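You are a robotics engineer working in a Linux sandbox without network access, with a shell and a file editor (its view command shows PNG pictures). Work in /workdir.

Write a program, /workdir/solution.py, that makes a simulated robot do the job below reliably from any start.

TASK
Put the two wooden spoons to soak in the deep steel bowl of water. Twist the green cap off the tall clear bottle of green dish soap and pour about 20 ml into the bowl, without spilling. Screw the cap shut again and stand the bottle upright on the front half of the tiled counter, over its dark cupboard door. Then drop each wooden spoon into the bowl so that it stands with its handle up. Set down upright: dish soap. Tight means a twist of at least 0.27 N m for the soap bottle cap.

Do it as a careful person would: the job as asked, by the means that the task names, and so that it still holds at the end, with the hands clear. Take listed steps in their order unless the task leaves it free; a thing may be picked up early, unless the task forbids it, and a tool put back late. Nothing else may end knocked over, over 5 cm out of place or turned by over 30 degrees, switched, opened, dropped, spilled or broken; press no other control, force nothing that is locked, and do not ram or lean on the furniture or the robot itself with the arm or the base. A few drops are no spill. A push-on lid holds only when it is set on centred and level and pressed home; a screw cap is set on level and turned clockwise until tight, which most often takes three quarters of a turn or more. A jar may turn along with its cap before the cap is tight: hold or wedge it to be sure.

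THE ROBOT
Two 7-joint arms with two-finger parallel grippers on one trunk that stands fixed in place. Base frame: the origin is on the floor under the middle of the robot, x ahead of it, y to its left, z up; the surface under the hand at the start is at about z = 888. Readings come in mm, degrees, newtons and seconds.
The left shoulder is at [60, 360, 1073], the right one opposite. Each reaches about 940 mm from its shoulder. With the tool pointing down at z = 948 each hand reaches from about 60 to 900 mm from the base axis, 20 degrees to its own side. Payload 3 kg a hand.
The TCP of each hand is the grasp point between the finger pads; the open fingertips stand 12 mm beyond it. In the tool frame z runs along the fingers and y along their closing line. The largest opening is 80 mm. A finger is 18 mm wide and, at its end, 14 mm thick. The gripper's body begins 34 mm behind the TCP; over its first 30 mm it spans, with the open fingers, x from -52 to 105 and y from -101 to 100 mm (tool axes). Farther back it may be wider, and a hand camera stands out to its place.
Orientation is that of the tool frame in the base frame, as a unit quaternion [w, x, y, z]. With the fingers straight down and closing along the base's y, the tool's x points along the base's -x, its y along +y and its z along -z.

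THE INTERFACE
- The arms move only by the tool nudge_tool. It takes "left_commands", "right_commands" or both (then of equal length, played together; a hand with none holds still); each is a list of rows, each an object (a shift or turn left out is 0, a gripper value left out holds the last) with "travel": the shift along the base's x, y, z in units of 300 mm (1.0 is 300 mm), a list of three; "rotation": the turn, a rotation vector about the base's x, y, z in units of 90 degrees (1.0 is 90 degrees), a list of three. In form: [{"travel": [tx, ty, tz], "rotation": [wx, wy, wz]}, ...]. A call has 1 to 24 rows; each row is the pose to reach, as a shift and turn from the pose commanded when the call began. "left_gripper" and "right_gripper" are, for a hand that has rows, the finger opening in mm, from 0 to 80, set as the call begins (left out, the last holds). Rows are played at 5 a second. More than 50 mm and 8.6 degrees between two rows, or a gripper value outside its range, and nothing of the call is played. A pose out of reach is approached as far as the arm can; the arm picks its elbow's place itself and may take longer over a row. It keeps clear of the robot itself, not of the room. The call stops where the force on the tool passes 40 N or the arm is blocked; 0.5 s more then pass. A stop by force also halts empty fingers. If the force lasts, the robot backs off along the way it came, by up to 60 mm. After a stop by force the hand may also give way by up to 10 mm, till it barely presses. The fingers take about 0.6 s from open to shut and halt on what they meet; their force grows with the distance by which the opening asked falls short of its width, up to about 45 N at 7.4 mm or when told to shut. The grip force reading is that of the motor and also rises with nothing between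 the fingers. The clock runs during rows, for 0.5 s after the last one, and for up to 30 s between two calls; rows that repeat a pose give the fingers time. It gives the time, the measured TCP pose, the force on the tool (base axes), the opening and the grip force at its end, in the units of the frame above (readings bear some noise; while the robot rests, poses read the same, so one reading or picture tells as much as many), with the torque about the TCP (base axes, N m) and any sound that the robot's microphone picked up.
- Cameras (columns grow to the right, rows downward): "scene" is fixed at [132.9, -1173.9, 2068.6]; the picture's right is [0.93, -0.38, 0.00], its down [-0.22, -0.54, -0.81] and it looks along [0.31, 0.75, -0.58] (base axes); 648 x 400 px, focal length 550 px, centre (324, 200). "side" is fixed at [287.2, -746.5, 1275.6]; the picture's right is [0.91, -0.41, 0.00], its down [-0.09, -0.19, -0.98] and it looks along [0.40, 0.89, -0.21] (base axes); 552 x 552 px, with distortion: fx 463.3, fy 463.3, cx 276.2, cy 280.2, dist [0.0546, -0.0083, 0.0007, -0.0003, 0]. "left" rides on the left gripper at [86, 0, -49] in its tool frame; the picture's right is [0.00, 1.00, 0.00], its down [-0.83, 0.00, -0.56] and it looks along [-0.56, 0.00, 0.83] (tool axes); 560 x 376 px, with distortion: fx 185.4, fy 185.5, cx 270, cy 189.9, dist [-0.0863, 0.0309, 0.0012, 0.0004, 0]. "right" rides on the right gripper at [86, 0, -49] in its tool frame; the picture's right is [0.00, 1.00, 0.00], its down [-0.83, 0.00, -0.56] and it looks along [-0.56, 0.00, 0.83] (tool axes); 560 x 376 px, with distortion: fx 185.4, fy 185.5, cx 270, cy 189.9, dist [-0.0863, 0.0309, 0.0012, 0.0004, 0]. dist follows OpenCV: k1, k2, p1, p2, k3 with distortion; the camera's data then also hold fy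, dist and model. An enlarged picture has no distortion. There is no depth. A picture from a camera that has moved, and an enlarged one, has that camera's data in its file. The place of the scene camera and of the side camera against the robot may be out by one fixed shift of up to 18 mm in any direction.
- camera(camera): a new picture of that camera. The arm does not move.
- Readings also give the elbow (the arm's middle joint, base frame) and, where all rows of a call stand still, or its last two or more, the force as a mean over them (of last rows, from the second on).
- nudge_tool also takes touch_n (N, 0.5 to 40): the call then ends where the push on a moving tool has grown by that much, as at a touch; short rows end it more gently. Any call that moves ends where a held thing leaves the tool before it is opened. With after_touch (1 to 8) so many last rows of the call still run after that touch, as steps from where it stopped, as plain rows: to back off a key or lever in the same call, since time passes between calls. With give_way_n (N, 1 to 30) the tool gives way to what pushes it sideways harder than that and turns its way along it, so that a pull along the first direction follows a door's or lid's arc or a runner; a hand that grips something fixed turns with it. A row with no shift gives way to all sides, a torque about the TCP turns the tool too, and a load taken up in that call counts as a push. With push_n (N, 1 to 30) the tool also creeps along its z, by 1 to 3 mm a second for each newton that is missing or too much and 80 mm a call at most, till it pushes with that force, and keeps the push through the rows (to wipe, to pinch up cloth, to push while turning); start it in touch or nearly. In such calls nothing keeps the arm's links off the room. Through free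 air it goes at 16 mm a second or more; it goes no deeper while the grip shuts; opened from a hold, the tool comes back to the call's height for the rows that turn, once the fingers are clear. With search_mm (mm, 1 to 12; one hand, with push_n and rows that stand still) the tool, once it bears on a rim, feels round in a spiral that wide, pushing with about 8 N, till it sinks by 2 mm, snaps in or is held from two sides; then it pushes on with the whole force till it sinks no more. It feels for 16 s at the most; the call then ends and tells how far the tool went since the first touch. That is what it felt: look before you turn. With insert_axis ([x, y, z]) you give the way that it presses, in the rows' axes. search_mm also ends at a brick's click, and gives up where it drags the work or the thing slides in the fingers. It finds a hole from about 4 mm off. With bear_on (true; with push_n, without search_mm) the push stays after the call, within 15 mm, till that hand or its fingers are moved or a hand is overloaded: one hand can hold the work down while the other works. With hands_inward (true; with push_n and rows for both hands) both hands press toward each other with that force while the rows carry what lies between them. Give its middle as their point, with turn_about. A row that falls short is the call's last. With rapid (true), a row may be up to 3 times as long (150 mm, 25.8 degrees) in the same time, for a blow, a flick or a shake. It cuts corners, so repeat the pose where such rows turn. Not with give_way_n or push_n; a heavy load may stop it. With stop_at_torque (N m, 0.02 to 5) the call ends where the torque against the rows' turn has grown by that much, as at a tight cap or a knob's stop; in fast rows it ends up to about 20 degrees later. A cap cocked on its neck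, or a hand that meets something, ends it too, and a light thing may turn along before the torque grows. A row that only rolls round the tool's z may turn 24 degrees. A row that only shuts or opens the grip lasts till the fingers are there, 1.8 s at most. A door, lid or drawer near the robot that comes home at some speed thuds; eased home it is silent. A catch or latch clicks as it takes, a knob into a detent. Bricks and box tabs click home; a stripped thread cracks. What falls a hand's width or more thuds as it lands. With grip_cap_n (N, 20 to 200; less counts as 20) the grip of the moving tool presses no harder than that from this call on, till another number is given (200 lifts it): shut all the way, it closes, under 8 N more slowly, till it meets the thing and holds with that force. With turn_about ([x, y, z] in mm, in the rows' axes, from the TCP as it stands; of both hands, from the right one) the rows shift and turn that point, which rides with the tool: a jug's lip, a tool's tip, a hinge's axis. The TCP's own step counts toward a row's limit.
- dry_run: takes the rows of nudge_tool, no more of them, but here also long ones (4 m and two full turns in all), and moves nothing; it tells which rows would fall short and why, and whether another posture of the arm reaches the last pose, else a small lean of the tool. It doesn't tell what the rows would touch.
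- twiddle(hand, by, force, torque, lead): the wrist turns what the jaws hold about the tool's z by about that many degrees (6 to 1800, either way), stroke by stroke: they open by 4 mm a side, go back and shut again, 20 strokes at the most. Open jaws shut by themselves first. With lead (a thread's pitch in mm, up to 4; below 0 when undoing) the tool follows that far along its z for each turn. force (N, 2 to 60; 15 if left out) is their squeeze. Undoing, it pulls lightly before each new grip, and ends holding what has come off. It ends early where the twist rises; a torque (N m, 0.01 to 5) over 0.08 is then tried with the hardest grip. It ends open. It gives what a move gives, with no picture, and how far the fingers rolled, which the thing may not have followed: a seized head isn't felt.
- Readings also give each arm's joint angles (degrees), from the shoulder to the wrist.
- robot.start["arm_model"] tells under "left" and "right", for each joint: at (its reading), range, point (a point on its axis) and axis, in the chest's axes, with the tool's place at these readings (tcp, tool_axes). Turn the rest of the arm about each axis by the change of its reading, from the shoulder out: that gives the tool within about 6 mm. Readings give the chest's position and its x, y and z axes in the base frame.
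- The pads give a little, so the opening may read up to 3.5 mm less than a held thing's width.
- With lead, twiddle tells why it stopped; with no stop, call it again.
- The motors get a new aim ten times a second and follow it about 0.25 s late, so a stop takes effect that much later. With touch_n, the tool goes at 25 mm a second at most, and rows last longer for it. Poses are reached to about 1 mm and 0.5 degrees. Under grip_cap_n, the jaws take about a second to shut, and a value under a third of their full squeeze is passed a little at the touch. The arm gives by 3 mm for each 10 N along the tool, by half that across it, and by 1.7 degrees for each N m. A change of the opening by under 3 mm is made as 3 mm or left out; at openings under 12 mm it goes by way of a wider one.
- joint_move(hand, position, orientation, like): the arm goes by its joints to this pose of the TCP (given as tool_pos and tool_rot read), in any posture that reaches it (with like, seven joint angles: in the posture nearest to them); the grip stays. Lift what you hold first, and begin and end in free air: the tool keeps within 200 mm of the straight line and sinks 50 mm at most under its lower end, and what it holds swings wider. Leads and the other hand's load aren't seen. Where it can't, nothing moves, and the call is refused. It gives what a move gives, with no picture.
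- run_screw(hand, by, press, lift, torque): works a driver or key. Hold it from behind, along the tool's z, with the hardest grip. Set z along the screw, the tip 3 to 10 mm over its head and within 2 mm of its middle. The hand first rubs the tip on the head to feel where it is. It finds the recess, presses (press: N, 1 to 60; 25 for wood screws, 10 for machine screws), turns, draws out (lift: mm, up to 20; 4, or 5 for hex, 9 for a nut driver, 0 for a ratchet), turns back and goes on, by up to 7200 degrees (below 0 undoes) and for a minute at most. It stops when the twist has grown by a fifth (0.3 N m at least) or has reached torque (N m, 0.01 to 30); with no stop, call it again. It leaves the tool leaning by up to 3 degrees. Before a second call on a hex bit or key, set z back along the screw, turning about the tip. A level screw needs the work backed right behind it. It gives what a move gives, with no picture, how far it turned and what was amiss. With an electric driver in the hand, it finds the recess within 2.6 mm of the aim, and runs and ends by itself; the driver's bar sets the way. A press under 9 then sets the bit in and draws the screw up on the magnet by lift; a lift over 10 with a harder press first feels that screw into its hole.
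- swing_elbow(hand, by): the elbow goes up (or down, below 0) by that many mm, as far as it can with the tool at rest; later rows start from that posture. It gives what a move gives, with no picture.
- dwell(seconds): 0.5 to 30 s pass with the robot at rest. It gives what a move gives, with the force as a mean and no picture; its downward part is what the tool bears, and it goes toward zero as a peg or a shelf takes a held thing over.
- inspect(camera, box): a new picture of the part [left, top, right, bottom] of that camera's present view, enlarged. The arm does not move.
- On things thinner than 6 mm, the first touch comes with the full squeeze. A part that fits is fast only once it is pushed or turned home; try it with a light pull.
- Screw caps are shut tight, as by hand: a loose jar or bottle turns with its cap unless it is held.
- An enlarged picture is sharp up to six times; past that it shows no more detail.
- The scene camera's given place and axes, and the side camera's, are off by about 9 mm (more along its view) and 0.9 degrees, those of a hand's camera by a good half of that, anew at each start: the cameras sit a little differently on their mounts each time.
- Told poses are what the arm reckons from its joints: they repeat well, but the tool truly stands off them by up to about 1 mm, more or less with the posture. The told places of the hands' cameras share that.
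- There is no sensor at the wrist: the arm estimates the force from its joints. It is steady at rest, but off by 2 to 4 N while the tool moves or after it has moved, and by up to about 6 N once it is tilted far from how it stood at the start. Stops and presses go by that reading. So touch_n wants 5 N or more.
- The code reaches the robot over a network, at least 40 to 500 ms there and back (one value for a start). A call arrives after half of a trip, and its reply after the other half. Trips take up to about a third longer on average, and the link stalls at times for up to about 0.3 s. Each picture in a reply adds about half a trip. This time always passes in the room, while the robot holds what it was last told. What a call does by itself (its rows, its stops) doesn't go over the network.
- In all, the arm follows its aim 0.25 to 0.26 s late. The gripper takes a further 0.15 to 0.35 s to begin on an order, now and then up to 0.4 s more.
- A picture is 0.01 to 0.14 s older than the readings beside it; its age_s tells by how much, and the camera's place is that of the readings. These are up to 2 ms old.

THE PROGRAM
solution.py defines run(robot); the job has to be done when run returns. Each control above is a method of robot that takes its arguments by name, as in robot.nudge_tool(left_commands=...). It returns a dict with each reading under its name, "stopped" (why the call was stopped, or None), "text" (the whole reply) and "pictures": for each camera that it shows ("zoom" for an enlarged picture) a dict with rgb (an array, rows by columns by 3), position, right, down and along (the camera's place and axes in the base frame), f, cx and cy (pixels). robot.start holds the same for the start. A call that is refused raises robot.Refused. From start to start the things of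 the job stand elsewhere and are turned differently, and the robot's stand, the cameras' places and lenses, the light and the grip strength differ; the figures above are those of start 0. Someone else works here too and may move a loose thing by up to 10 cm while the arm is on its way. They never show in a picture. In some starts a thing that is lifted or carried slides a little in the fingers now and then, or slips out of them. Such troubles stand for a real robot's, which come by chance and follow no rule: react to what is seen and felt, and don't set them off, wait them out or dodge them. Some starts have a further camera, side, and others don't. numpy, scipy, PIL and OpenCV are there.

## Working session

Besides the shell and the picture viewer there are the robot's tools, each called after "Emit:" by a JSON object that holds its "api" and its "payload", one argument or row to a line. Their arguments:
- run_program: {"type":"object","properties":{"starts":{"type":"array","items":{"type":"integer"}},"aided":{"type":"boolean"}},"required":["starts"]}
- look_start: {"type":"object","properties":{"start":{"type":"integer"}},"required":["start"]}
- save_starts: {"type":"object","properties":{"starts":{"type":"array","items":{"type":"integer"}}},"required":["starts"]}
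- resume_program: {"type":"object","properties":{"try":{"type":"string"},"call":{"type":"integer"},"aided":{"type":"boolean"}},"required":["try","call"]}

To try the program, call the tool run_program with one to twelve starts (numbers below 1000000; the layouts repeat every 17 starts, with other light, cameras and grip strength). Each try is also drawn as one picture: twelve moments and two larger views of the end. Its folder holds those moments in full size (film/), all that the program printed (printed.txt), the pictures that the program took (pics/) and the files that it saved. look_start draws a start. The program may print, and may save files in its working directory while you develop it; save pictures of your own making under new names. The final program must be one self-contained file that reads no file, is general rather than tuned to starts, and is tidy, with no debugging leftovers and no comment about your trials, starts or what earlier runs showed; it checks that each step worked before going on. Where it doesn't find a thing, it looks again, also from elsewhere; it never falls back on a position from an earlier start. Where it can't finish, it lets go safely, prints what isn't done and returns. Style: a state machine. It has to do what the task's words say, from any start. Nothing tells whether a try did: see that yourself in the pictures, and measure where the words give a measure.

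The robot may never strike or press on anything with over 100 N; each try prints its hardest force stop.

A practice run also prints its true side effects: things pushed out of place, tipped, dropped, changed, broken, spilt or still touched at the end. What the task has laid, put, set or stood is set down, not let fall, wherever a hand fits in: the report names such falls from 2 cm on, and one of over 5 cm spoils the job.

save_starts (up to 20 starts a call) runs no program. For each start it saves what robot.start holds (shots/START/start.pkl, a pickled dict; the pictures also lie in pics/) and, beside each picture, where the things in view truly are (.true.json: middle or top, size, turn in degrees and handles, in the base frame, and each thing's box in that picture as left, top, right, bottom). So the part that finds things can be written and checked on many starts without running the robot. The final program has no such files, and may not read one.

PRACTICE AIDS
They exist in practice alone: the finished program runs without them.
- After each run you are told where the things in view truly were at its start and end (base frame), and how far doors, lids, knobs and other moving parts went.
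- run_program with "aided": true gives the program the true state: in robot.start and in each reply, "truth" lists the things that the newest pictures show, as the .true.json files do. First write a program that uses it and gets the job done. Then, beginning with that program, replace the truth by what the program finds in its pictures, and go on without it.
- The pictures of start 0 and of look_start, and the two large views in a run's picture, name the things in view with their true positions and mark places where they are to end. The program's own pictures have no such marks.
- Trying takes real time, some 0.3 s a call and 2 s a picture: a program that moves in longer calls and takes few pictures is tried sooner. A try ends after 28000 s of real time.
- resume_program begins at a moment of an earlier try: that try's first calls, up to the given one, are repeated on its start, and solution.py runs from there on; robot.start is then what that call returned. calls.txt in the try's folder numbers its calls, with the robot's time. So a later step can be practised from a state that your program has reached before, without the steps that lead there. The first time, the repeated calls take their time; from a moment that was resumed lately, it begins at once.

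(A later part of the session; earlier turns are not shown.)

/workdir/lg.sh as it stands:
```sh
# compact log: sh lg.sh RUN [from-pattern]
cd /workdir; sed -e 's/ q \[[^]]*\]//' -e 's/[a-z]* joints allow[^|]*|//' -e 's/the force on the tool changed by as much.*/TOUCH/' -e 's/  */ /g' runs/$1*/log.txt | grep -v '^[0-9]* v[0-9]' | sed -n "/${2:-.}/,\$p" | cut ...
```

Emit:
{"api": "run_program", "payload": {
  "starts": [0,3,4,6],
  "aided": true
}}

```text
start 0: the program ran to its end; ended at 410 s after 200 calls; force stops 0; side effects: none; picture: runs/025_start0/film.png
truly, at the start (base frame, mm): dish soap bottle middle [631.0, 208.0, 1019.0], turned 1.0 degrees; mixer bowl middle [738.0, -188.0, 835.0], turned -90.0 degrees; tiled counter top [630.0, 200.0, 888.0], turned -90.0 degrees; wooden spoon middle [514.0, 32.0, 896.0], turned -91.0 degrees; wooden spoon middle [867.0, 113.0, 896.0], turned -3.0 degrees; soap bottle cap middle [631.0, 208.0, 1148.0], turned 1.0 degrees
truly, at the end (base frame, mm): dish soap bottle middle [654.0, 243.0, 1019.0], turned 82.0 degrees; mixer bowl middle [747.0, -188.0, 835.0], turned -87.0 degrees; tiled counter top [630.0, 200.0, 888.0], turned -90.0 degrees; wooden spoon middle [794.0, -134.0, 885.0], turned -139.0 degrees; wooden spoon middle [764.0, -241.0, 876.0], turned 121.0 degrees; soap bottle cap middle [654.0, 243.0, 1148.0], turned 121.0 degrees; microwave timer dial middle [671.0, 656.0, 1397.0], turned to 0.0 degrees (shut 0.0, open 300.0)
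truly, parts that move: hand sink cold tap turns from 0 (shut) to 90 (open) degrees: 0 at the start, 0 to 0 on the way, 0 at the end; hand sink hot tap turns from 0 (shut) to 90 (open) degrees: 0 at the start, 0 to 0 on the way, -0 at the end; hand soap pump slides from 0 (shut) to 13 (open) mm: -0 at the start, -0 to -0 on the way, -0 at the end; microwave timer dial turns from 0 (shut) to 300 (open) degrees: 0 at the start, 0 to 0 on the way, 0 at the end
survey: the right hand did not arrive (out of reach)
survey: no free way for the left hand
Done, with 19 ml of soap.

start 3: the program ran to its end; ended at 649 s after 268 calls; force stops 4, the hardest at 40 N; side effects: none; picture: runs/025_start3/film.png
truly, at the start (base frame, mm): dish soap bottle middle [681.0, 251.0, 1019.0], turned 175.0 degrees; mixer bowl middle [788.0, -137.0, 835.0], turned -90.0 degrees; tiled counter top [680.0, 250.0, 888.0], turned -90.0 degrees; wooden spoon middle [596.0, -235.0, 896.0], turned 103.0 degrees; wooden spoon middle [826.0, 122.0, 896.0], turned 1.0 degrees; soap bottle cap middle [681.0, 251.0, 1148.0], turned 175.0 degrees
truly, at the end (base frame, mm): dish soap bottle middle [646.0, 320.0, 1019.0], turned 67.0 degrees; mixer bowl middle [785.0, -138.0, 835.0], turned -88.0 degrees; tiled counter top [680.0, 250.0, 888.0], turned -90.0 degrees; wooden spoon middle [807.0, -74.0, 889.0], turned -118.0 degrees; wooden spoon middle [752.0, -187.0, 881.0], turned 86.0 degrees; soap bottle cap middle [646.0, 320.0, 1148.0], turned 116.0 degrees
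truly, parts that move: hand sink cold tap turns from 0 (shut) to 90 (open) degrees: 0 at the start, 0 to 0 on the way, 0 at the end; hand sink hot tap turns from 0 (shut) to 90 (open) degrees: 0 at the start, 0 to 0 on the way, 0 at the end; hand soap pump slides from 0 (shut) to 13 (open) mm: -0 at the start, -0 to -0 on the way, -0 at the end
soak spoon: the spoon is not in the fingers
soak spoon: the spoon is not in the fingers
soak spoon: the right hand did not arrive (stopped in row 5 (right hand): the force on the tool changed by as much as was asked; the commanded pose now lies on the row's line, as far along as the tool got)
choose spoon: no hand can get at a spoon
choose spoon: no hand can get at a spoon
choose spoon: a spoon is not to be seen
choose spoon: no hand can get at a spoon
choose spoon: a spoon is not to be seen
Not done: standing both spoons in the bowl

start 4: the program ran to its end; ended at 383 s after 174 calls; force stops 0; side effects: none; picture: runs/025_start4/film.png
truly, at the start (base frame, mm): dish soap bottle middle [746.0, 265.0, 1019.0], turned -15.0 degrees; mixer bowl middle [838.0, -137.0, 835.0], turned -90.0 degrees; tiled counter top [730.0, 250.0, 888.0], turned -90.0 degrees; wooden spoon middle [667.0, 11.0, 896.0], turned -87.0 degrees; wooden spoon middle [919.0, 122.0, 896.0], turned -5.0 degrees; soap bottle cap middle [746.0, 265.0, 1148.0], turned -15.0 degrees
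truly, at the end (base frame, mm): dish soap bottle middle [645.0, 301.0, 1019.0], turned 73.0 degrees; mixer bowl middle [835.0, -138.0, 835.0], turned -87.0 degrees; tiled counter top [730.0, 250.0, 888.0], turned -90.0 degrees; wooden spoon middle [868.0, -81.0, 889.0], turned -132.0 degrees; wooden spoon middle [625.0, 7.0, 896.0], turned 92.0 degrees; hand sink hot tap middle [979.0, -59.0, 947.0], turned to 0.0 degrees (shut 0.0, open 90.0); hand sink cold tap middle [979.0, -163.0, 947.0], turned to 0.0 degrees (shut 0.0, open 90.0); soap bottle cap middle [645.0, 301.0, 1148.0], turned 113.0 degrees
truly, parts that move: hand sink cold tap turns from 0 (shut) to 90 (open) degrees: 0 at the start, 0 to 0 on the way, 0 at the end; hand sink hot tap turns from 0 (shut) to 90 (open) degrees: 0 at the start, 0 to 0 on the way, 0 at the end; hand soap pump slides from 0 (shut) to 13 (open) mm: -0 at the start, -0 to -0 on the way, -0 at the end
survey: no free way for the left hand
survey: no free way for the left hand
survey: no free way for the left hand
survey: no free way for the left hand
survey: no free way for the left hand
park hands: no free way for the left hand
Not done: standing both spoons in the bowl

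start 6: the program ran to its end; ended at 415 s after 182 calls; force stops 1, the hardest at 40 N; side effects: none; picture: runs/025_start6/film.png
truly, at the start (base frame, mm): dish soap bottle middle [430.0, 162.0, 1019.0], turned 61.0 degrees; mixer bowl middle [538.0, -238.0, 835.0], turned -90.0 degrees; tiled counter top [430.0, 150.0, 888.0], turned -90.0 degrees; wooden spoon middle [365.0, -206.0, 896.0], turned -79.0 degrees; wooden spoon middle [783.0, -45.0, 896.0], turned -77.0 degrees; soap bottle cap middle [430.0, 162.0, 1148.0], turned 61.0 degrees; bottle cap middle [652.0, 268.0, 1118.0], turned -90.0 degrees; hand soap pump middle [804.0, 223.0, 1157.0], slid to -0.0 (shut 0.0, open 13.0); almond milk bottle middle [652.0, 268.0, 1000.0], turned -90.0 degrees; microwave timer dial middle [471.0, 606.0, 1397.0], turned to 0.0 degrees (shut 0.0, open 300.0)
truly, at the end (base frame, mm): dish soap bottle middle [503.0, 226.0, 1019.0], turned 79.0 degrees; mixer bowl middle [535.0, -238.0, 835.0], turned -88.0 degrees; tiled counter top [430.0, 150.0, 888.0], turned -90.0 degrees; wooden spoon middle [536.0, -285.0, 873.0], turned 98.0 degrees; wooden spoon middle [783.0, -45.0, 896.0], turned -77.0 degrees; hand sink cold tap middle [679.0, -264.0, 947.0], turned to 0.0 degrees (shut 0.0, open 90.0); hand sink hot tap middle [679.0, -160.0, 947.0], turned to 0.0 degrees (shut 0.0, open 90.0); plug-in night light middle [827.0, -547.0, 1105.0], turned -90.0 degrees
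truly, parts that move: hand soap pump slides from 0 (shut) to 13 (open) mm: -0 at the start, -0 to -0 on the way, -0 at the end; microwave timer dial turns from 0 (shut) to 300 (open) degrees: 0 at the start, 0 to 0 on the way, 0 at the end; hand sink cold tap turns from 0 (shut) to 90 (open) degrees: 0 at the start, 0 to 0 on the way, 0 at the end; hand sink hot tap turns from 0 (shut) to 90 (open) degrees: 0 at the start, 0 to 0 on the way, 0 at the end
soak spoon: the spoon is not in the fingers
survey: no free way for the left hand
survey: no free way for the left hand
survey: no free way for the left hand
survey: no free way for the left hand
survey: no free way for the left hand
park hands: no free way for the left hand
Not done: standing both spoons in the bowl
```

```bash
cd /workdir; sh lg.sh 025_start0 "===== gauge_soap" 210 | head -190
```

```text
===== gauge_soap 59
60 t106 nudge l [ 544.1 280.2 1006.5 -16.9 20. ] F [1.5 1.6 1. ] w 30.4 
 truth ('le cap', ([546, 280, 1005], -71, 20))
61 t109 dwell r {'seconds': 1.5} [656.6 238.2 987.6 -96.9 -89.9] F [-0.4 -2.9 -4.2] w 38.9 
 find_soap (60.99, 0.41) 0.1s
63 t110 nudge l [ 544. 280.4 1027. -17.4 20.1] F [2.7 1.9 1.9] w 30.4 
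 truth ('le cap', ([545, 280, 1025], -72, 20))
64 t112 dwell r {'seconds': 1.5} [656.6 238.2 987.6 -96.9 -89.9] F [ 0.8 -3.9 -4.4] w 38.9 
 find_soap (60.95, 0.40) 0.1s
66 t113 nudge l [ 544.1 280.7 1045.8 -16.9 19.6] F [ 2.1 0.8 -0.2] w 30.4 
 truth ('le cap', ([546, 280, 1044], -71, 20))
67 t116 dwell r {'seconds': 1.5} [656.7 238.1 987.6 -96.9 -89.9] F [-0.7 -3.4 -3.5] w 38.9 
 truth ('le cap', ([545, 280, 1044], -71, 20))
 find_soap (62.03, 0.39) 0.0s
===== pour 68
69 t120 nudge r [ 644.6 -272.1 1054.4 -70.1 -44.2] F [ 0.6 -0.2 -2.3] w 38.9 
 truth ('bottle', ([636, -247, 1072], 109, 46))
70 t122 nudge r [ 643.9 -296.9 1051.9 -69.9 -40.2] F [-2.7 0.2 -2.3] w 38.9 
 truth ('bottle', ([634, -271, 1067], 110, 50))
 find_bowl (Bowl[ 730.4 -179.1 907.9][ 8.2 -1.6], 0.64) 0.4s
72 t124 nudge r [ 778.9 -351.9 1001. -69.8 -9.9] F [ 0.2 0.3 -3. ] w 38.9 
 truth ('bottle', ([768, -322, 1000], 109, 80))
 label ([ 0. -0.3 0.4], -0.26, 0.91) 0.2s
74 t128 nudge r [ 777.4 -352.7 1002.1 -70.1 -9.9] F [0.4 1.6 0. ] w 38.9 
 truth ('bottle', ([766, -322, 1001], 107, 80)) ('r bowl', ([737, -188, 835], -90, 8)) ('le cap', ([546, 280, 1044], -71, 20))
===== bring_back 74
75 t133 nudge r [ 653.2 88.6 1052.5 -85.7 -81.3] F [-0.6 -3.2 -1.5] w 38.9 
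 truth ('bottle', ([652, 99, 1083], 94, 9)) ('r bowl', ([736, -188, 835], -89, 8)) ('le cap', ([545, 280, 1044], -71, 20))
76 t135 nudge r [ 656.4 238. 1013.9 -97. -89.5] F [ 0.3 -3.8 -1.5] w 38.9 
 truth ('bottle', ([657, 244, 1045], 83, 1)) ('le cap', ([546, 280, 1044], -71, 20))
 label ([-0. 0.1 0.1], -0.18, 0.98) 0.1s
78 t138 nudge r {'touch_n': 6} [657.3 237.2 987.8 -97. -89.8] F [ 0.2 -0.2 1.8] w 38.9 
 truth ('bottle', ([658, 243, 1019], 83, 0)) ('r bowl', ([735, -188, 835], -88, 9))
 label ([-0.1 -0.2 -0.2], -0.11, 0.98) 0.3s
===== gauge_soap 79
80 t139 nudge l [ 544.3 280.1 1006.3 -16.9 20.1] F [2.6 0.4 1.3] w 30.4 
 truth ('le cap', ([546, 280, 1005], -71, 20))
81 t141 dwell r {'seconds': 1.5} [657.3 237.2 987.7 -97. -90. ] F [1.7 0. 1.6] w 38.9 
 find_soap (42.44, 0.39) 0.0s
===== close_bottle 82
83 t146 nudge l [ 657.8 245.6 1210.4 84.4 -0.2] F [1.9 1.9 0.1] w 30.4 
 truth ('le cap', ([658, 246, 1209], 32, 0))
84 t147 nudge l [ 657.8 245.3 1209.4 84.9 0.3] F [ 0.1 0.6 -0.6] w 30.4 
 truth ('le cap', ([658, 246, 1208], 32, 1))
85 t149 nudge l [ 657.5 242.4 1169.3 85.4 -0. ] F [1.7 0.6 1.4] w 30.4 
 truth ('le cap', ([658, 243, 1167], 33, 1))
86 t151 nudge l {'touch_n': 6} [ 657.9 242.6 1153.2 84.9 -0.2] F [0.7 0.4 4.9] w 30.4 
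 truth ('le cap', ([658, 243, 1151], 32, 0))
87 t168 twidd l {'by': 720, 'force': 45, 'torque': 0.6, 'lead': 3.3} [ 657.9 243.6 1150.4 226.9 -0.1] F [2.6 1.4 0.7] w 47.5 fingers rolled: 234.0 | strokes: 3 | stopped: the twist at the wrist rose to the torq
 truth ('bottle', ([658, 244, 1019], 82, 0)) ('le cap', ([658, 243, 1148], 121, 0))
88 t170 nudge l {'left_gripper': 70.0} [ 657.9 243.6 1150.5 226.9 -0.1] F [2.6 1.2 0.7] w 69.6 
89 t172 nudge l [ 657.8 243.2 1220.7 226.9 -0.3] F [2. 0.7 1.2] w 69.6 
 truth ('le cap', ([658, 244, 1148], 121, 0))
90 t174 nudge r {'right_gripper': 80.0} [657.1 237.3 987.4 -96.9 -89.8] F [-0.4 -1.3 -2.1] w 79.9 
91 t177 nudge r [645.3 137.7 986.8 -97.1 -89.8] F [ 0.8 -3.1 -1.9] w 79.9 
===== stand_bottle 91
92 t180 nudge l [ 657.6 245.9 1225.1 314.7 -0.3] F [1. 0.3 0.2] w 69.6 
 find_cap ([657.8 244.8 888. ], 0.92) 0.0s
94 t182 nudge l {'left_gripper': 70.0} [ 657.5 244.9 1180.2 314.7 0.2] F [ 0.7 0.9 -0.3] w 69.6 
95 t184 nudge l {'touch_n': 8} [ 657.9 244.5 1149.5 314.7 0.2] F [1.1 1.2 0.8] w 69.6 
96 t186 nudge l {'left_gripper': 0.0} [ 657.9 244.5 1149.4 314.7 0.2] F [1. 1.2 0.8] w 31.0 
97 t188 nudge l [ 657.6 244.5 1161.2 314.7 0.2] F [ 1.3 1.7 -1.1] w 31.0 
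 truth ('bottle', ([658, 245, 1031], 82, 0)) ('le cap', ([658, 244, 1160], 121, 0))
98 t189 nudge l [ 655.5 244.4 1162.7 314.7 -0.4] F [ 1.1 0.7 -0.5] w 31.0 
 truth ('bottle', ([655, 245, 1032], 82, 1)) ('le cap', ([656, 244, 1162], 121, 1))
99 t190 nudge l {'touch_n': 6} [ 655.1 245. 1149.4 314.7 0.4] F [0.1 0.8 3.1] w 31.0 
 truth ('bottle', ([655, 244, 1019], 82, 0)) ('le cap', ([656, 245, 1148], 121, 0))
100 t192 nudge l {'left_gripper': 70.0} [ 655.1 244.8 1148.6 314.7 0.4] F [0.6 1.2 0.9] w 70.0 
 truth ('bottle', ([654, 243, 1019], 82, 0)) ('le cap', ([654, 243, 1148], 121, 0))
101 t194 nudge l [ 654.7 245.1 1218.7 314.7 0.1] F [1.9 0.8 0.1] w 70.0 
102 t195 nudge l [ 655.5 244.9 1224.9 315.2 0.1] F [ 1.8 -0.2 0.7] w 70.0 
 find_cap ([654.8 244.6 888. ], 0.89) 0.0s
===== survey 103
104 t200 nudge r [ 571.3 -186.2 1231.8 -5.6 -5.4] F [-0.8 0.2 -1. ] w 79.9 
105 t202 nudge r [ 566.7 -205.9 1237.8 0.1 -0. ] F [ 2.4 1.4 -3.5] w 79.9 
106 t204 nudge l [ 565.6 103.9 1238.4 359.8 -0. ] F [2.1 0.9 1. ] w 70.0 
 find_foot [657.2 238.5 888. ] 0.1s
 find_bowl (Bowl[ 725.7 -184.5 909.1][ 7. -3.9], 0.80) 0.3s
 find_standing () 0.4s
 find_spoons (Spoon[515.3 27.5 894. ] az -92 p -0 m 0.75, Spoon[865.1 115.6 894. ] az -4 p -0 m 0.56) 1.5s
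===== choose_spoon 113
114 t211 nudge l [ 329.2 400.4 1299.1 360.2 0. ] F [0.6 0.8 1.6] w 70.0 
115 t214 nudge r [ 329.9 -450.6 1300.4 0.1 0.1] F [ 1.1 1.2 -3.3] w 79.9 
 plan_spoons state=nudge_spoon hand=left spoon=Spoon[865.1 115.6 894. ] az -4 p -0 m 0.56 merit=0.46 back=280 flip=-1 rake=40 11.3s
===== nudge_spoon 115
116 t230 nudge l {'left_gripper': 0.0} [ 736.5 148.5 1128.5 241.7 -40.1] F [0.1 0.5 1. ] w 0.0 
 truth ('bottle', ([971, 278, 1008], 170, 0))
117 t232 nudge l {'left_gripper': 0.0} [ 736.4 147.9 1013.8 241.2 -40. ] F [0. 0.4 0.3] w 0.0 
 find_again (Spoon[904.8 112.8 894. ] az -5 p -0 m 1.00, 0.79) 0.2s
119 t234 nudge l [776.5 147.7 930.1 240.4 -39.8] F [ 0.7 -1. -0.9] w 0.0 
120 t236 nudge l {'touch_n': 8} [776.2 147.4 904.5 239.8 -39.9] F [ 1.4 -2.5 1.2] w 0.0 
121 t239 nudge l [769.4 47.8 904.3 240.4 -40.3] F [ 1. 0.5 -0.4] w 0.0 
 truth ('spoon', ([871, 76, 896], 26, 9))
122 t241 nudge l [730. 48.7 996.4 241.2 -40. ] F [0.2 0.4 0. ] w 0.0 
 truth ('spoon', ([871, 76, 896], 26, 13))
===== survey 122
123 t244 nudge r [ 566.8 -205.1 1237.9 -0.1 -0.1] F [0.8 1.8 1.2] w 79.9 
124 t248 nudge l [ 528. 103.8 1237.9 359.8 0.1] F [2.1 0. 1.4] w 0.0 
125 t250 nudge l [ 566. 104.7 1237. 360.3 -0.3] F [ 1. -0.1 0.6] w 0.0 
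 find_foot [657.2 238.5 888. ] 0.1s
 find_bowl (Bowl[ 725.5 -184.5 909.7][ 7.1 -3.8], 0.80) 0.4s
 find_standing () 0.4s
 find_spoons (Spoon[515.3 27.6 894. ] az -92 p -0 m 0.75, Spoon[859.4 72.4 894. ] az 28 p -0 m 0.47) 1.6s
===== choose_spoon 132
133 t257 nudge l [ 329.8 399.8 1300.8 359.7 0.5] F [1.9 0.8 0.8] w 0.0 
134 t260 nudge r [ 329.6 -450.3 1300.1 -0.1 -0.1] F [0.9 1.1 0.7] w 79.9 
 plan_spoons state=soak_spoon hand=right spoon=Spoon[515.3 27.6 894. ] az -92 p -0 m 0.75 merit=0.81 back=255 flip=-1 rake=22 side=45 gap=20 4.1s
===== soak_spoon 134
135 t269 nudge r {'right_gripper': 45.0} [ 519.1 132.9 1012.1 88.3 -21.8] F [ 2.4 0. -1. ] w 44.9 
 find_again (Spoon[515.5 26.9 894. ] az -91 p -0 m 1.00, 0.86) 0.2s
137 t271 nudge r [518.3 132.4 927.8 88.2 -22. ] F [ 0.6 1.1 -1. ] w 44.9 
138 t273 nudge r {'touch_n': 8} [518. 132.4 903. 88.7 -21.7] F [1. 0.3 5.3] w 44.9 
139 t274 nudge r {'right_gripper': 0.0} [517.1 133.3 902.8 89. -22. ] F [0.3 0.1 1. ] w 11.2 
 truth ('spoon', ([515, 32, 896], -91, 0))
140 t276 nudge r [517.9 132.2 961.2 89. -22. ] F [ 3.3 1.8 -1.6] w 11.2 
 truth ('spoon', ([516, 31, 954], -91, 1))
141 t281 nudge r [ 764.1 -85.3 1195.7 44.5 39.9] F [-0.8 0.8 -3.7] w 11.2 
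 truth ('spoon', ([734, -113, 1103], -136, 62))
142 t282 nudge r [ 799.3 -115. 1209.6 38.5 48.2] F [ 1.3 -0.2 -1.9] w 11.2 
 truth ('spoon', ([778, -131, 1112], -142, 71))
143 t290 nudge r {'touch_n': 8} [ 798.9 -115.1 1044.6 38.5 48.5] F [ 0.7 -0.5 -2.4] w 11.2 
 truth ('bottle', ([971, 278, 1008], 170, 0)) ('spoon', ([778, -132, 947], -141, 71))
144 t292 nudge r {'touch_n': 6} [ 798.7 -114.9 1014.1 38. 49. ] F [-0.1 2.4 -2.3] w 11.2 
 truth ('spoon', ([778, -131, 916], -142, 71))
145 t293 nudge r {'right_gripper': 50.0} [ 798.7 -114.8 1014.2 38. 49. ] F [ 0. 2.4 -1.9] w 50.2 
 truth ('r bowl', ([736, -188, 835], -87, 9)) ('spoon', ([778, -139, 888], -142, 60))
146 t295 nudge r [ 757. -147.2 1059.8 38. 49. ] F [ 1.3 0.3 -2.7] w 50.2 
 truth ('r bowl', ([735, -188, 835], -87, 9)) ('spoon', ([777, -139, 888], -142, 60))
===== survey 146
147 t298 nudge r [ 566.8 -206.2 1237.7 0.2 0.2] F [ 0.4 0.1 -0.3] w 50.2 
148 t301 nudge l [ 565.5 104.5 1238. 360.3 -0.2] F [2. 1.6 1.5] w 0.0 
 find_foot [657.2 238.5 888. ] 0.1s
 find_bowl (Bowl[ 727. -184.6 909.3][ 7.2 -3.6], 0.81) 0.4s
 find_standing (Spoon[ 637.1 -190.3 899.1] az 13 p 68 m 0.86) 0.6s
 find_spoons (Spoon[864.7 77.6 894. ] az 25 p -0 m 0.50) 1.4s
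===== choose_spoon 155
156 t309 nudge l [ 329.6 399.5 1300. 360.1 -0.1] F [1.5 0.5 0.7] w 0.0 
157 t312 nudge r [ 330. -450.1 1299.4 -0.2 -0.1] F [ 0. 2.5 -1. ] w 50.2 
 plan_spoons state=shift_spoon hand=left spoon=Spoon[864.7 77.6 894. ] az 25 p -0 m 0.50 merit=1.00 back=180 flip=-1 rake=30 lift=55 draw=120 put=[531. 3.6 902.9 270.2 -30. ] 3.9s
===== shift_spoon 157
158 t320 nudge l {'left_gripper': 45.0} [ 669.5 81.4 1138.6 212.6 -28.3] F [0.5 0.1 0. ] w 44.9 
 truth ('bottle', ([971, 278, 1008], 170, 0))
159 t322 nudge l {'left_gripper': 45.0} [ 837.2 64.6 1012.3 205.5 -29.9] F [3.3 0.3 1.1] w 44.9 
 find_again (Spoon[868.9 76.6 894. ] az 25 p -0 m 1.00, 0.76) 0.2s
161 t324 nudge l [841.2 63.6 928.3 205. -30. ] F [2. 0.4 1.5] w 44.9 
162 t326 nudge l {'touch_n': 8} [841.3 63.9 903. 205. -30.4] F [1.2 0.7 4.3] w 44.9 
163 t328 nudge l {'left_gripper': 0.0} [841.1 63.6 903. 205. -30.4] F [1.9 0.2 2.4] w 10.6 
 truth ('spoon', ([870, 77, 896], 25, 8))
164 t330 nudge l [841.1 64.7 956.2 204.7 -29.7] F [ 1.8 0.7 -1. ] w 10.6 
 truth ('spoon', ([777, -139, 889], -142, 60)) ('spoon', ([871, 78, 949], 25, 8))
165 t334 nudge l [530.8 3.2 958.6 270.1 -30. ] F [ 0.5 -1.6 -0.4] w 10.6 
 truth ('spoon', ([531, 35, 951], 90, 8))
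166 t337 nudge l {'touch_n': 6} [531.6 3. 903. 270.1 -30.2] F [-0.3 0.2 2.4] w 10.6 
 truth ('spoon', ([532, 35, 896], 90, 8))
167 t339 nudge l {'left_gripper': 40.0} [531.7 3.9 903.2 270.6 -30.2] F [ 0.4 -0.4 -0.2] w 39.6 
 truth ('spoon', ([531, 36, 896], 91, 13))
168 t341 nudge l [531.9 -41.5 980.3 270.6 -30.2] F [ 1.4 -1. -0.1] w 39.6 
===== survey 168
169 t343 nudge r [ 549.9 -223.1 1243. -0.1 -0.3] F [ 0. 1.2 -2.1] w 50.2 right hand out of reach, approached as far as the arm can: row 10 (row 10: the arm would meet the other arm; short by 25.0 mm and 0.0 deg
PRINT survey: the right hand did not arrive (out of reach)
===== survey 169
170 t346 nudge r [ 611.6 -161.5 1237.8 0.3 -0.1] F [1.7 2.4 0.9] w 50.2 
PRINT survey: no free way for the left hand
===== survey 170
171 t348 nudge r [ 532.6 -250.9 1263.3 -0.2 0.5] F [ 1.2 4.1 -1.6] w 50.2 
172 t352 nudge l [ 531.2 59.4 1263.4 359.9 -0. ] F [1.8 0.2 1.4] w 39.6 
 find_foot [657.2 238.5 888. ] 0.1s
 find_bowl (Bowl[ 725.4 -185.7 909.6][ 7.5 -3.6], 0.80) 0.4s
 find_standing (Spoon[ 640.7 -213.1 895.2] az 10 p 66 m 0.91) 0.5s
 find_spoons (Spoon[532.1 37.1 894. ] az 90 p -0 m 0.77) 0.7s
===== choose_spoon 179
180 t358 nudge l [ 329.7 399.6 1299.3 359.9 0. ] F [ 2. 0.7 -0.8] w 39.6 
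181 t361 nudge r [ 329.7 -450.2 1300.1 0. 0. ] F [1.1 2.6 0.3] w 50.2 
 plan_spoons state=soak_spoon hand=right spoon=Spoon[532.1 37.1 894. ] az 90 p -0 m 0.77 merit=1.00 back=255 flip=1 rake=12 side=285 gap=20 3.6s
===== soak_spoon 181
182 t369 nudge r {'right_gripper': 45.0} [ 532.6 -67.9 1011.6 90.3 11.7] F [-0.2 3.4 -1.3] w 45.2 
 find_again (Spoon[533.9 37.1 894. ] az 90 p -0 m 1.00, 0.76) 0.2s
184 t371 nudge r [533.9 -68.5 926.7 90.3 12.1] F [0.3 0.6 0.5] w 45.2 
185 t373 nudge r {'touch_n': 8} [534.4 -68.7 902. 89.9 12. ] F [-1. 0.4 0.8] w 45.2 
186 t374 nudge r {'right_gripper': 0.0} [534.3 -68.9 902. 89.9 11.9] F [-0.9 1.2 1.6] w 11.2 
 truth ('spoon', ([535, 36, 896], 90, 12))
187 t376 nudge r [533.8 -68.4 960. 89.9 12.2] F [ 0.2 2.3 -1.8] w 11.2 
 truth ('spoon', ([777, -139, 889], -141, 60)) ('spoon', ([534, 37, 955], 90, 11))
188 t381 nudge r [ 751.5 -307.1 1181.1 96.1 -43.8] F [ 2. 3.9 -3.3] w 11.2 
 truth ('spoon', ([746, -253, 1091], 96, 57))
189 t382 nudge r [ 751.2 -308.1 1181.1 96.2 -43.7] F [ 1.6 2.5 -3.1] w 11.2 
 truth ('spoon', ([745, -254, 1091], 96, 57))
190 t389 nudge r {'touch_n': 8} [ 750.7 -307.5 1014.6 96.7 -43.8] F [ 0.5 1. -0.9] w 11.2 
 truth ('r bowl', ([747, -188, 835], -87, 9)) ('spoon', ([791, -130, 885], -142, 54)) ('spoon', ([744, -254, 925], 97, 57))
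191 t391 nudge r {'touch_n': 6} [ 751.3 -308.2 984.5 96.4 -43.8] F [ 1.6 0.5 -1.3] w 11.6 
```

View /workdir/runs/025_start0/film.png

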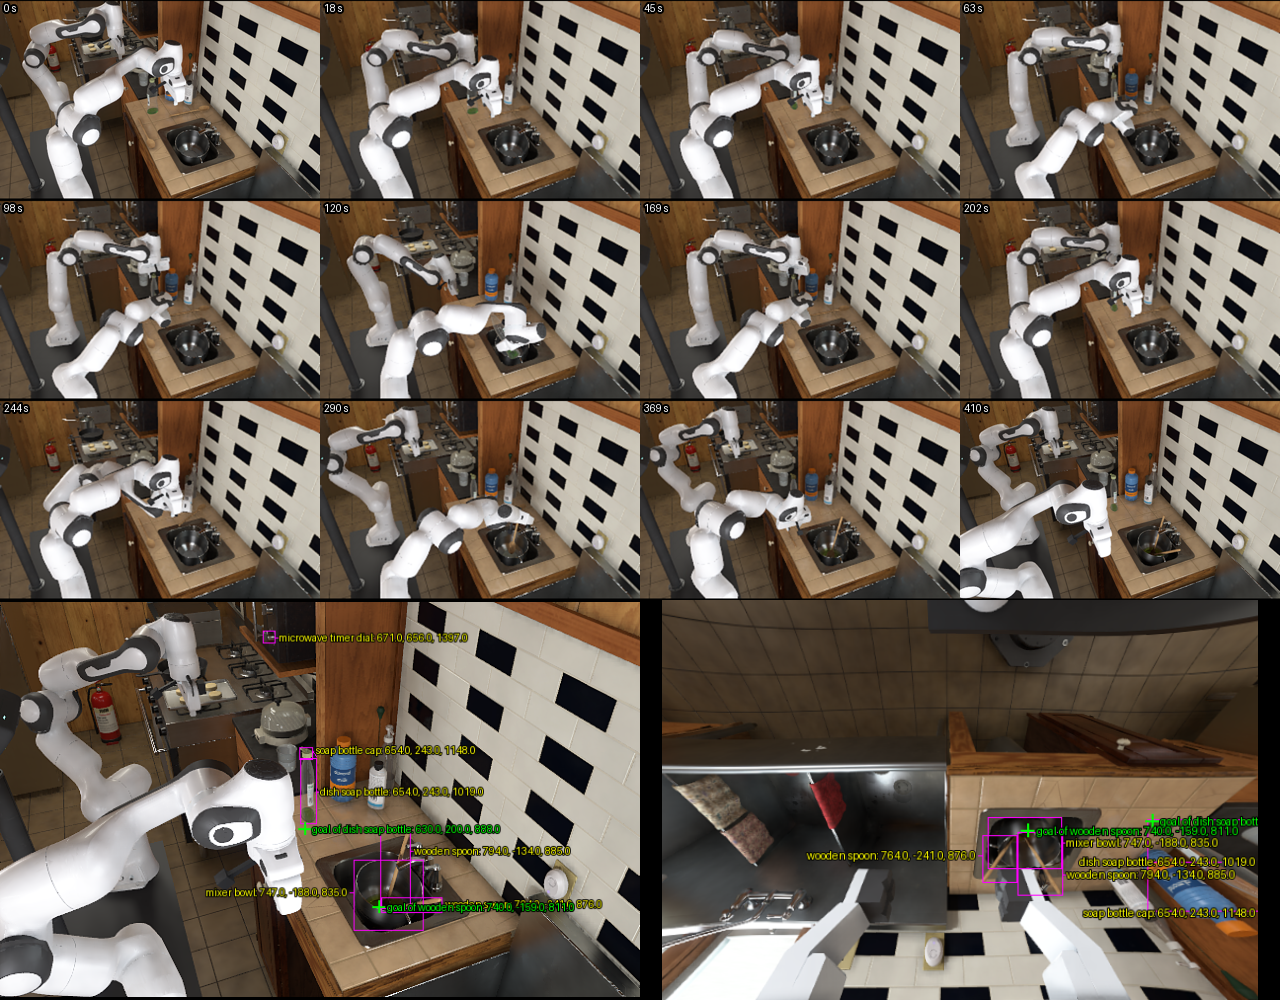

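```bash
cd /workdir && sh lg.sh 025_start3 "===== stand_bottle" 190 | grep -v "find_foot\|find_bowl" | sed -n '14,150p'
```

```text
 truth ('bottle', ([646, 320, 1019], 67, 0)) ('le cap', ([646, 320, 1148], 116, 0))
100 t232 nudge l {'left_gripper': 70.0} [ 645. 320.2 1149.6 314.7 0. ] F [-1.4 1.8 2.1] w 69.7 
101 t234 nudge l [ 645.2 320.6 1220.1 314.7 0. ] F [-0.8 -0.4 -0.6] w 69.7 
102 t236 nudge l [ 645. 320.6 1224.5 315.2 0. ] F [1.1 0.8 0.3] w 69.7 
 find_cap ([645.4 320.2 888. ], 0.89) 0.0s
===== survey 103
104 t242 nudge r [ 617.5 -149.6 1237.7 -0.1 -0.3] F [-1. 0.7 2.5] w 79.9 
105 t245 nudge l [ 615.8 159.5 1238.1 359.7 0.2] F [-0.9 0.4 -0.5] w 69.7 
 find_standing () 0.5s
 find_spoons (Spoon[828.1 122. 894. ] az -0 p -0 m 0.77, Spoon[ 596.4 -236.8 894. ] az 103 p -0 m 0.66) 1.5s
===== choose_spoon 112
113 t256 nudge l [ 330.2 400.3 1299.9 360.1 -0.1] F [-0.4 -0.7 0.8] w 69.7 
114 t259 nudge r [ 330.3 -450.6 1300.2 0. 0.1] F [-0.3 1.3 3. ] w 79.9 
 plan_spoons state=soak_spoon hand=right spoon=Spoon[ 596.4 -236.8 894. ] az 103 p -0 m 0.66 merit=1.00 back=275 flip=1 rake=0 side=345 gap=50 5.8s
===== soak_spoon 114
115 t269 nudge r {'right_gripper': 45.0} [ 624.2 -358.8 1009.7 102.8 0.1] F [-0.7 2.2 2.8] w 44.9 
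 find_again (Spoon[ 597.3 -235.6 894. ] az 102 p -0 m 1.00, 0.83) 0.2s
117 t272 nudge r [ 623.1 -358.2 925.1 101.9 0.1] F [-0.1 0.5 2.7] w 44.9 
 truth ('spoon', ([602, -205, 896], 102, 0))
118 t275 nudge r {'touch_n': 8} [ 624.1 -358.8 900.5 102. 0.1] F [0. 1.5 7.5] w 44.9 
119 t276 nudge r {'right_gripper': 0.0} [ 623.9 -358.7 900.5 101.9 -0.1] F [0.2 0.9 3.2] w 23.8 stops so far: 1, the hardest at 40 N | stopped in row 1 (right hand): the force on the tool pa
 truth ('spoon', ([596, -180, 896], 100, 0))
PRINT soak spoon: the spoon is not in the fingers
===== free_hands 119
120 t278 nudge r {'right_gripper': 63.8} [ 623.9 -358.8 900.7 101.9 0. ] F [-0.2 0.8 2.9] w 63.6 stops so far: 1, the hardest at 40 N
121 t280 nudge r [ 624.2 -358.7 990.6 101.9 0. ] F [-2.1 1.5 1.7] w 63.6 stops so far: 1, the hardest at 40 N
===== survey 121
122 t285 nudge r [ 617.5 -149.4 1237.9 -0.1 0.1] F [-1.4 1.6 2.9] w 63.6 stops so far: 1, the hardest at 40 N
123 t288 nudge l [ 615.8 160.1 1238. 360.1 -0.1] F [-0.8 1.6 0.4] w 69.7 stops so far: 1, the hardest at 40 N
 find_standing () 0.5s
 find_spoons (Spoon[ 595.5 -181.9 894. ] az 100 p -0 m 0.73, Spoon[828. 122. 894.] az -0 p -0 m 0.76) 1.4s
===== choose_spoon 130
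131 t299 nudge l [ 329.9 400.1 1299.5 360. 0.2] F [-0.7 1. 0.3] w 69.7 stops so far: 1, the hardest at 40 N
132 t303 nudge r [ 329.8 -450.4 1300.3 0. 0.1] F [0. 3. 3.2] w 63.6 stops so far: 1, the hardest at 40 N
 plan_spoons state=soak_spoon hand=right spoon=Spoon[ 595.5 -181.9 894. ] az 100 p -0 m 0.73 merit=1.00 back=275 flip=-1 rake=12 side=60 gap=20 7.4s
===== soak_spoon 132
133 t315 nudge r {'right_gripper': 45.0} [ 618.4 -305.4 1011.5 -79.4 -12. ] F [-1.7 1.2 2.7] w 44.5 stops so far: 1, the hardest at 40 N
 find_again (Spoon[ 594.1 -176.3 894. ] az 101 p -0 m 1.00, 0.79) 0.2s
135 t318 nudge r [ 617.8 -299.7 926.5 -79.4 -12. ] F [-1.3 1.3 3.4] w 44.5 stops so far: 1, the hardest at 40 N
136 t320 nudge r {'touch_n': 8} [ 618.1 -299.7 902.1 -78.9 -12.1] F [-1.3 2. 6.6] w 44.5 stops so far: 1, the hardest at 40 N
137 t321 nudge r {'right_gripper': 0.0} [ 618.1 -300.1 902.4 -79.1 -12.1] F [-0.2 2. 3.8] w 12.9 stops so far: 2, the hardest at 40 N | stopped in row 1 (right hand): the force on the tool p
 truth ('spoon', ([596, -180, 896], 101, 1))
138 t324 nudge r [ 618.3 -299.5 961.5 -79.1 -12.1] F [-0.7 0. 3. ] w 17.0 stops so far: 2, the hardest at 40 N
 truth ('spoon', ([596, -180, 896], 101, 0))
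139 t328 nudge r [ 746.6 -143. 1176.6 4.9 31.6] F [-1.5 0.8 2.6] w 17.0 stops so far: 2, the hardest at 40 N
140 t331 nudge r [ 828.9 -39.2 1231. 58.8 60.1] F [-1.6 0.8 2.5] w 17.0 stops so far: 2, the hardest at 40 N
PRINT soak spoon: the spoon is not in the fingers
===== free_hands 140
141 t336 nudge r [ 675.1 -232.5 1128.7 -42.4 7.3] F [-0.7 1.3 3.4] w 17.0 stops so far: 2, the hardest at 40 N
142 t340 nudge r [ 618.3 -299.9 962.3 -79.4 -12.1] F [-1.2 0.3 1.5] w 17.0 stops so far: 2, the hardest at 40 N
143 t344 nudge r {'touch_n': 6} [ 617.4 -299.4 902. -78.9 -12.1] F [0.8 2.3 3.8] w 16.7 stops so far: 2, the hardest at 40 N
144 t345 nudge r {'right_gripper': 56.7} [ 617.5 -300. 902.1 -79.1 -12. ] F [0.2 0.7 3.8] w 29.9 stops so far: 3, the hardest at 40 N | stopped in row 1 (right hand): the force on the tool p
145 t348 nudge r [ 621. -318. 990.7 -79.1 -12. ] F [0.2 0.8 2.4] w 29.9 stops so far: 3, the hardest at 40 N
===== survey 145
146 t351 nudge r [ 617.2 -149.6 1237.5 0.1 0.1] F [-0.6 0.6 4.3] w 29.9 stops so far: 3, the hardest at 40 N
147 t355 nudge l [ 616.2 159.8 1237.8 360. -0.1] F [-0.9 0.4 0.8] w 69.7 stops so far: 3, the hardest at 40 N
 find_standing () 0.5s
 find_spoons (Spoon[828. 121.9 894. ] az -0 p -0 m 0.77, Spoon[ 596. -182. 894.] az 101 p -0 m 0.72) 1.5s
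===== choose_spoon 154
155 t366 nudge l [ 329.7 400.8 1299.6 359.9 0.1] F [-0.6 1. -0.1] w 69.7 stops so far: 3, the hardest at 40 N
156 t370 nudge r [ 330.1 -450.2 1299.5 0.1 -0.2] F [-1.5 1.1 2.6] w 29.9 stops so far: 3, the hardest at 40 N
 plan_spoons state=soak_spoon hand=right spoon=Spoon[ 596. -182. 894.] az 101 p -0 m 0.72 merit=1.00 back=275 flip=-1 rake=12 side=60 gap=20 5.4s
===== soak_spoon 156
157 t379 nudge r {'right_gripper': 45.0} [ 619.3 -304.8 1011.8 -79.4 -11.8] F [-1.5 0.9 3.1] w 44.9 stops so far: 3, the hardest at 40 N
 find_again (Spoon[ 594.4 -176. 894. ] az 101 p -0 m 1.00, 0.80) 0.2s
159 t382 nudge r [ 619.2 -299.7 926.8 -78.9 -11.8] F [-0.8 1.1 2.3] w 44.9 stops so far: 3, the hardest at 40 N
160 t384 nudge r {'touch_n': 8} [ 619.6 -298.9 902.1 -78.6 -12.1] F [-1.7 1. 5.9] w 44.9 stops so far: 3, the hardest at 40 N
161 t386 nudge r {'right_gripper': 0.0} [ 619.7 -299. 902.1 -78.6 -12.1] F [-1. 1.1 4.4] w 11.2 stops so far: 3, the hardest at 40 N
 truth ('spoon', ([596, -180, 896], 101, 4))
162 t388 nudge r [ 619.5 -299.7 960. -78.5 -12.2] F [-0.2 0.4 1.7] w 11.2 stops so far: 3, the hardest at 40 N
 truth ('spoon', ([596, -181, 954], 101, 4))
163 t393 nudge r [ 746.5 -143.2 1177.6 4.8 32.1] F [-0.9 0.6 2.4] w 11.2 stops so far: 3, the hardest at 40 N
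 truth ('spoon', ([664, -149, 1089], -175, 44))
164 t396 nudge r [ 829.7 -37.7 1231.1 58.7 59.4] F [-1.5 1.2 0.8] w 11.2 stops so far: 3, the hardest at 40 N
 truth ('spoon', ([812, -65, 1115], -121, 71))
165 t404 nudge r {'touch_n': 8} [ 828.2 -38.9 1065.5 58.6 59.8] F [-2.6 2.3 1.3] w 11.2 stops so far: 3, the hardest at 40 N
 truth ('bottle', ([1060, 328, 1008], 170, 0)) ('spoon', ([812, -66, 949], -120, 72))
166 t406 nudge r {'touch_n': 6} [ 829.2 -38.3 1035.2 59.1 59.9] F [-2.4 1.8 1.8] w 11.6 stops so far: 3, the hardest at 40 N
 truth ('spoon', ([812, -65, 918], -122, 72))
167 t409 nudge r {'right_gripper': 50.0} [ 829.2 -38.3 1035.3 59.1 59.9] F [-2.4 1.8 2.3] w 50.3 stops so far: 3, the hardest at 40 N
 truth ('spoon', ([805, -73, 889], -119, 58))
168 t411 nudge r [ 798.3 -90.3 1070. 59.1 59.9] F [0. 2.4 2.3] w 50.3 stops so far: 3, the hardest at 40 N
===== survey 168
169 t415 nudge r [ 617.3 -150.7 1238.4 0.3 0.2] F [-1.8 1.5 3.5] w 50.3 stops so far: 3, the hardest at 40 N
170 t418 nudge l [ 616.3 160.9 1238.2 359.9 0.2] F [-2.7 2.7 -0.3] w 69.7 stops so far: 3, the hardest at 40 N
 find_standing (Spoon[816.8 -58.8 903.8] az -97 p 67 m 0.86) 0.5s
 find_spoons (Spoon[828. 121.9 894. ] az -0 p -0 m 0.76) 1.4s
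===== choose_spoon 177
178 t429 nudge l [ 329.8 400. 1299.7 360.3 -0.2] F [-1.5 1.9 -0.3] w 69.7 stops so far: 3, the hardest at 40 N
179 t433 nudge r [ 329.6 -450. 1300. 0. -0.1] F [-0.9 0.3 1.7] w 50.3 stops so far: 3, the hardest at 40 N
 plan_spoons state=shift_spoon hand=right spoon=Spoon[828. 121.9 894. ] az -0 p -0 m 0.76 merit=0.81 back=275 flip=1 rake=15 lift=55 draw=0 put=[ 582.7 -205.3 901.9 90.3 15. ] 3.9s
===== shift_spoon 179
180 t442 nudge r {'right_gripper': 45.0} [ 704. 120.6 1012. -0.1 15.1] F [-1.3 1.4 2.4] w 45.2 stops so far: 3, the hardest at 40 N
 truth ('bottle', ([1060, 328, 1008], 170, 0))
181 t444 nudge r {'right_gripper': 45.0} [ 701.8 122.8 1010.9 -0.1 15.1] F [-0.7 1.2 1.9] w 45.2 stops so far: 3, the hardest at 40 N
 find_again (Spoon[827.4 122.6 894. ] az 1 p -0 m 1.00, 0.92) 0.2s
183 t447 nudge r [701.9 121.1 927.4 0.9 15.1] F [-0.7 1.3 3.1] w 45.2 stops so far: 3, the hardest at 40 N
184 t450 nudge r {'touch_n': 8} [701.6 120.5 902.5 0.8 15.1] F [-1.8 -0.1 6.4] w 45.6 stops so far: 3, the hardest at 40 N
185 t452 nudge r {'right_gripper': 0.0} [702.1 120.5 902.4 0.8 15.1] F [-0.4 1.1 6.7] w 11.2 stops so far: 3, the hardest at 40 N
 truth ('spoon', ([827, 123, 896], 1, 2))
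186 t454 nudge r [701.2 120.5 954.7 0.8 14.9] F [0.4 1.7 1.6] w 11.2 stops so far: 3, the hardest at 40 N
 truth ('spoon', ([826, 122, 948], 1, 2))
187 t458 nudge r [ 583.5 -204.9 957.6 90.3 14.6] F [-0.8 1. 2.6] w 11.2 stops so far: 3, the hardest at 40 N
 truth ('spoon', ([583, -80, 950], 90, 2))
188 t462 nudge r {'touch_n': 6} [ 582.2 -205. 902.3 90.3 15.1] F [-0.7 -0.4 2.6] w 11.2 stops so far: 3, the hardest at 40 N
 truth ('spoon', ([582, -80, 896], 90, 2))
189 t464 nudge r {'right_gripper': 40.0} [ 582.2 -205.2 902.3 90.3 15.1] F [-0.6 -0.5 2.6] w 40.5 stops so far: 3, the hardest at 40 N
 truth ('spoon', ([582, -80, 896], 90, 0))
190 t466 nudge r [ 582.8 -229. 989. 90.3 15.1] F [-1.4 0.6 2. ] w 40.5 stops so far: 3, the hardest at 40 N
===== survey 190
191 t470 nudge r [ 617.4 -149. 1238.1 -0.3 0.1] F [-0.5 -0.4 2.5] w 40.5 stops so far: 3, the hardest at 40 N
192 t474 nudge l [ 616.1 159.8 1238. 360. 0.1] F [-1. -0.2 0. ] w 69.7 stops so far: 3, the hardest at 40 N
 find_standing (Spoon[817.1 -58.8 903.5] az -97 p 67 m 0.86) 0.4s
 find_spoons (Spoon[581.8 -81.7 894. ] az 90 p -0 m 0.83) 0.8s
===== choose_spoon 199
200 t484 nudge l [ 330. 400.6 1300.6 359.9 -0.1] F [-0.1 2.6 0.4] w 69.7 stops so far: 3, the hardest at 40 N
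201 t487 nudge r [ 329.5 -450.5 1299.7 -0. -0.2] F [0.9 1.2 2.5] w 40.5 stops so far: 3, the hardest at 40 N
 plan_spoons state=soak_spoon hand=right spoon=Spoon[581.8 -81.7 894. ] az 90 p -0 m 0.83 merit=0.56 back=275 flip=1 rake=0 side=345 gap=20 2.6s
===== soak_spoon 201
202 t494 nudge r {'right_gripper': 45.0} [ 581.7 -207.6 1010. 90.1 0.2] F [-0.6 1.3 3.3] w 45.2 stops so far: 3, the hardest at 40 N
 find_again (Spoon[583.5 -81.4 894. ] az 90 p -0 m 1.00, 0.82) 0.2s
204 t497 nudge r [ 583.3 -206.6 924.9 90.1 0.2] F [-0.8 -0.2 2.5] w 45.2 stops so far: 3, the hardest at 40 N
205 t499 nudge r {'touch_n': 8} [ 583.8 -206.8 900.4 89.6 -0.2] F [-2. 1.1 5.2] w 45.2 stops so far: 3, the hardest at 40 N
206 t501 nudge r {'right_gripper': 0.0} [ 583.7 -206.8 900.4 89.6 -0.2] F [-1.9 1.2 2.5] w 11.6 stops so far: 4, the hardest at 40 N | stopped in row 1 (right hand): the force on the tool pa
 truth ('spoon', ([584, -80, 896], 90, 3))
207 t503 nudge r [ 582.6 -207.1 960.4 89.6 -0.2] F [ 0. -0.1 3.1] w 12.2 stops so far: 4, the hardest at 40 N
 truth ('spoon', ([584, -83, 924], 90, 15))
208 t508 nudge r [ 889.6 -175.6 1215.3 147. -63.4] F [-0.1 2. 2.3] w 11.2 stops so far: 4, the hardest at 40 N
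 truth ('spoon', ([916, -192, 1085], -32, 99))
209 t509 nudge r [ 889.7 -176.9 1214.9 147. -63.4] F [-0.4 2.4 2.6] w 11.2 stops so far: 4, the hardest at 40 N
 truth ('spoon', ([916, -193, 1084], -32, 99))
210 t513 nudge r {'touch_n': 8} [ 889.2 -176. 1168.9 147. -63.8] F [-2. 1.4 3. ] w 11.2 stops so far: 4, the hardest at 40 N | stopped in row 5 (right hand): TOUCH
 truth ('spoon', ([917, -194, 1039], -34, 100))
PRINT soak spoon: the right hand did not arrive (stopped in row 5 (right hand): TOUCH
===== free_hands 210
211 t518 nudge r [ 582.5 -207.3 1090.1 89.8 0.4] F [-0.7 1.4 3.7] w 11.9 stops so far: 4, the hardest at 40 N
 truth ('spoon', ([807, -74, 889], -118, 58)) ('spoon', ([752, -187, 881], 86, 57))
```

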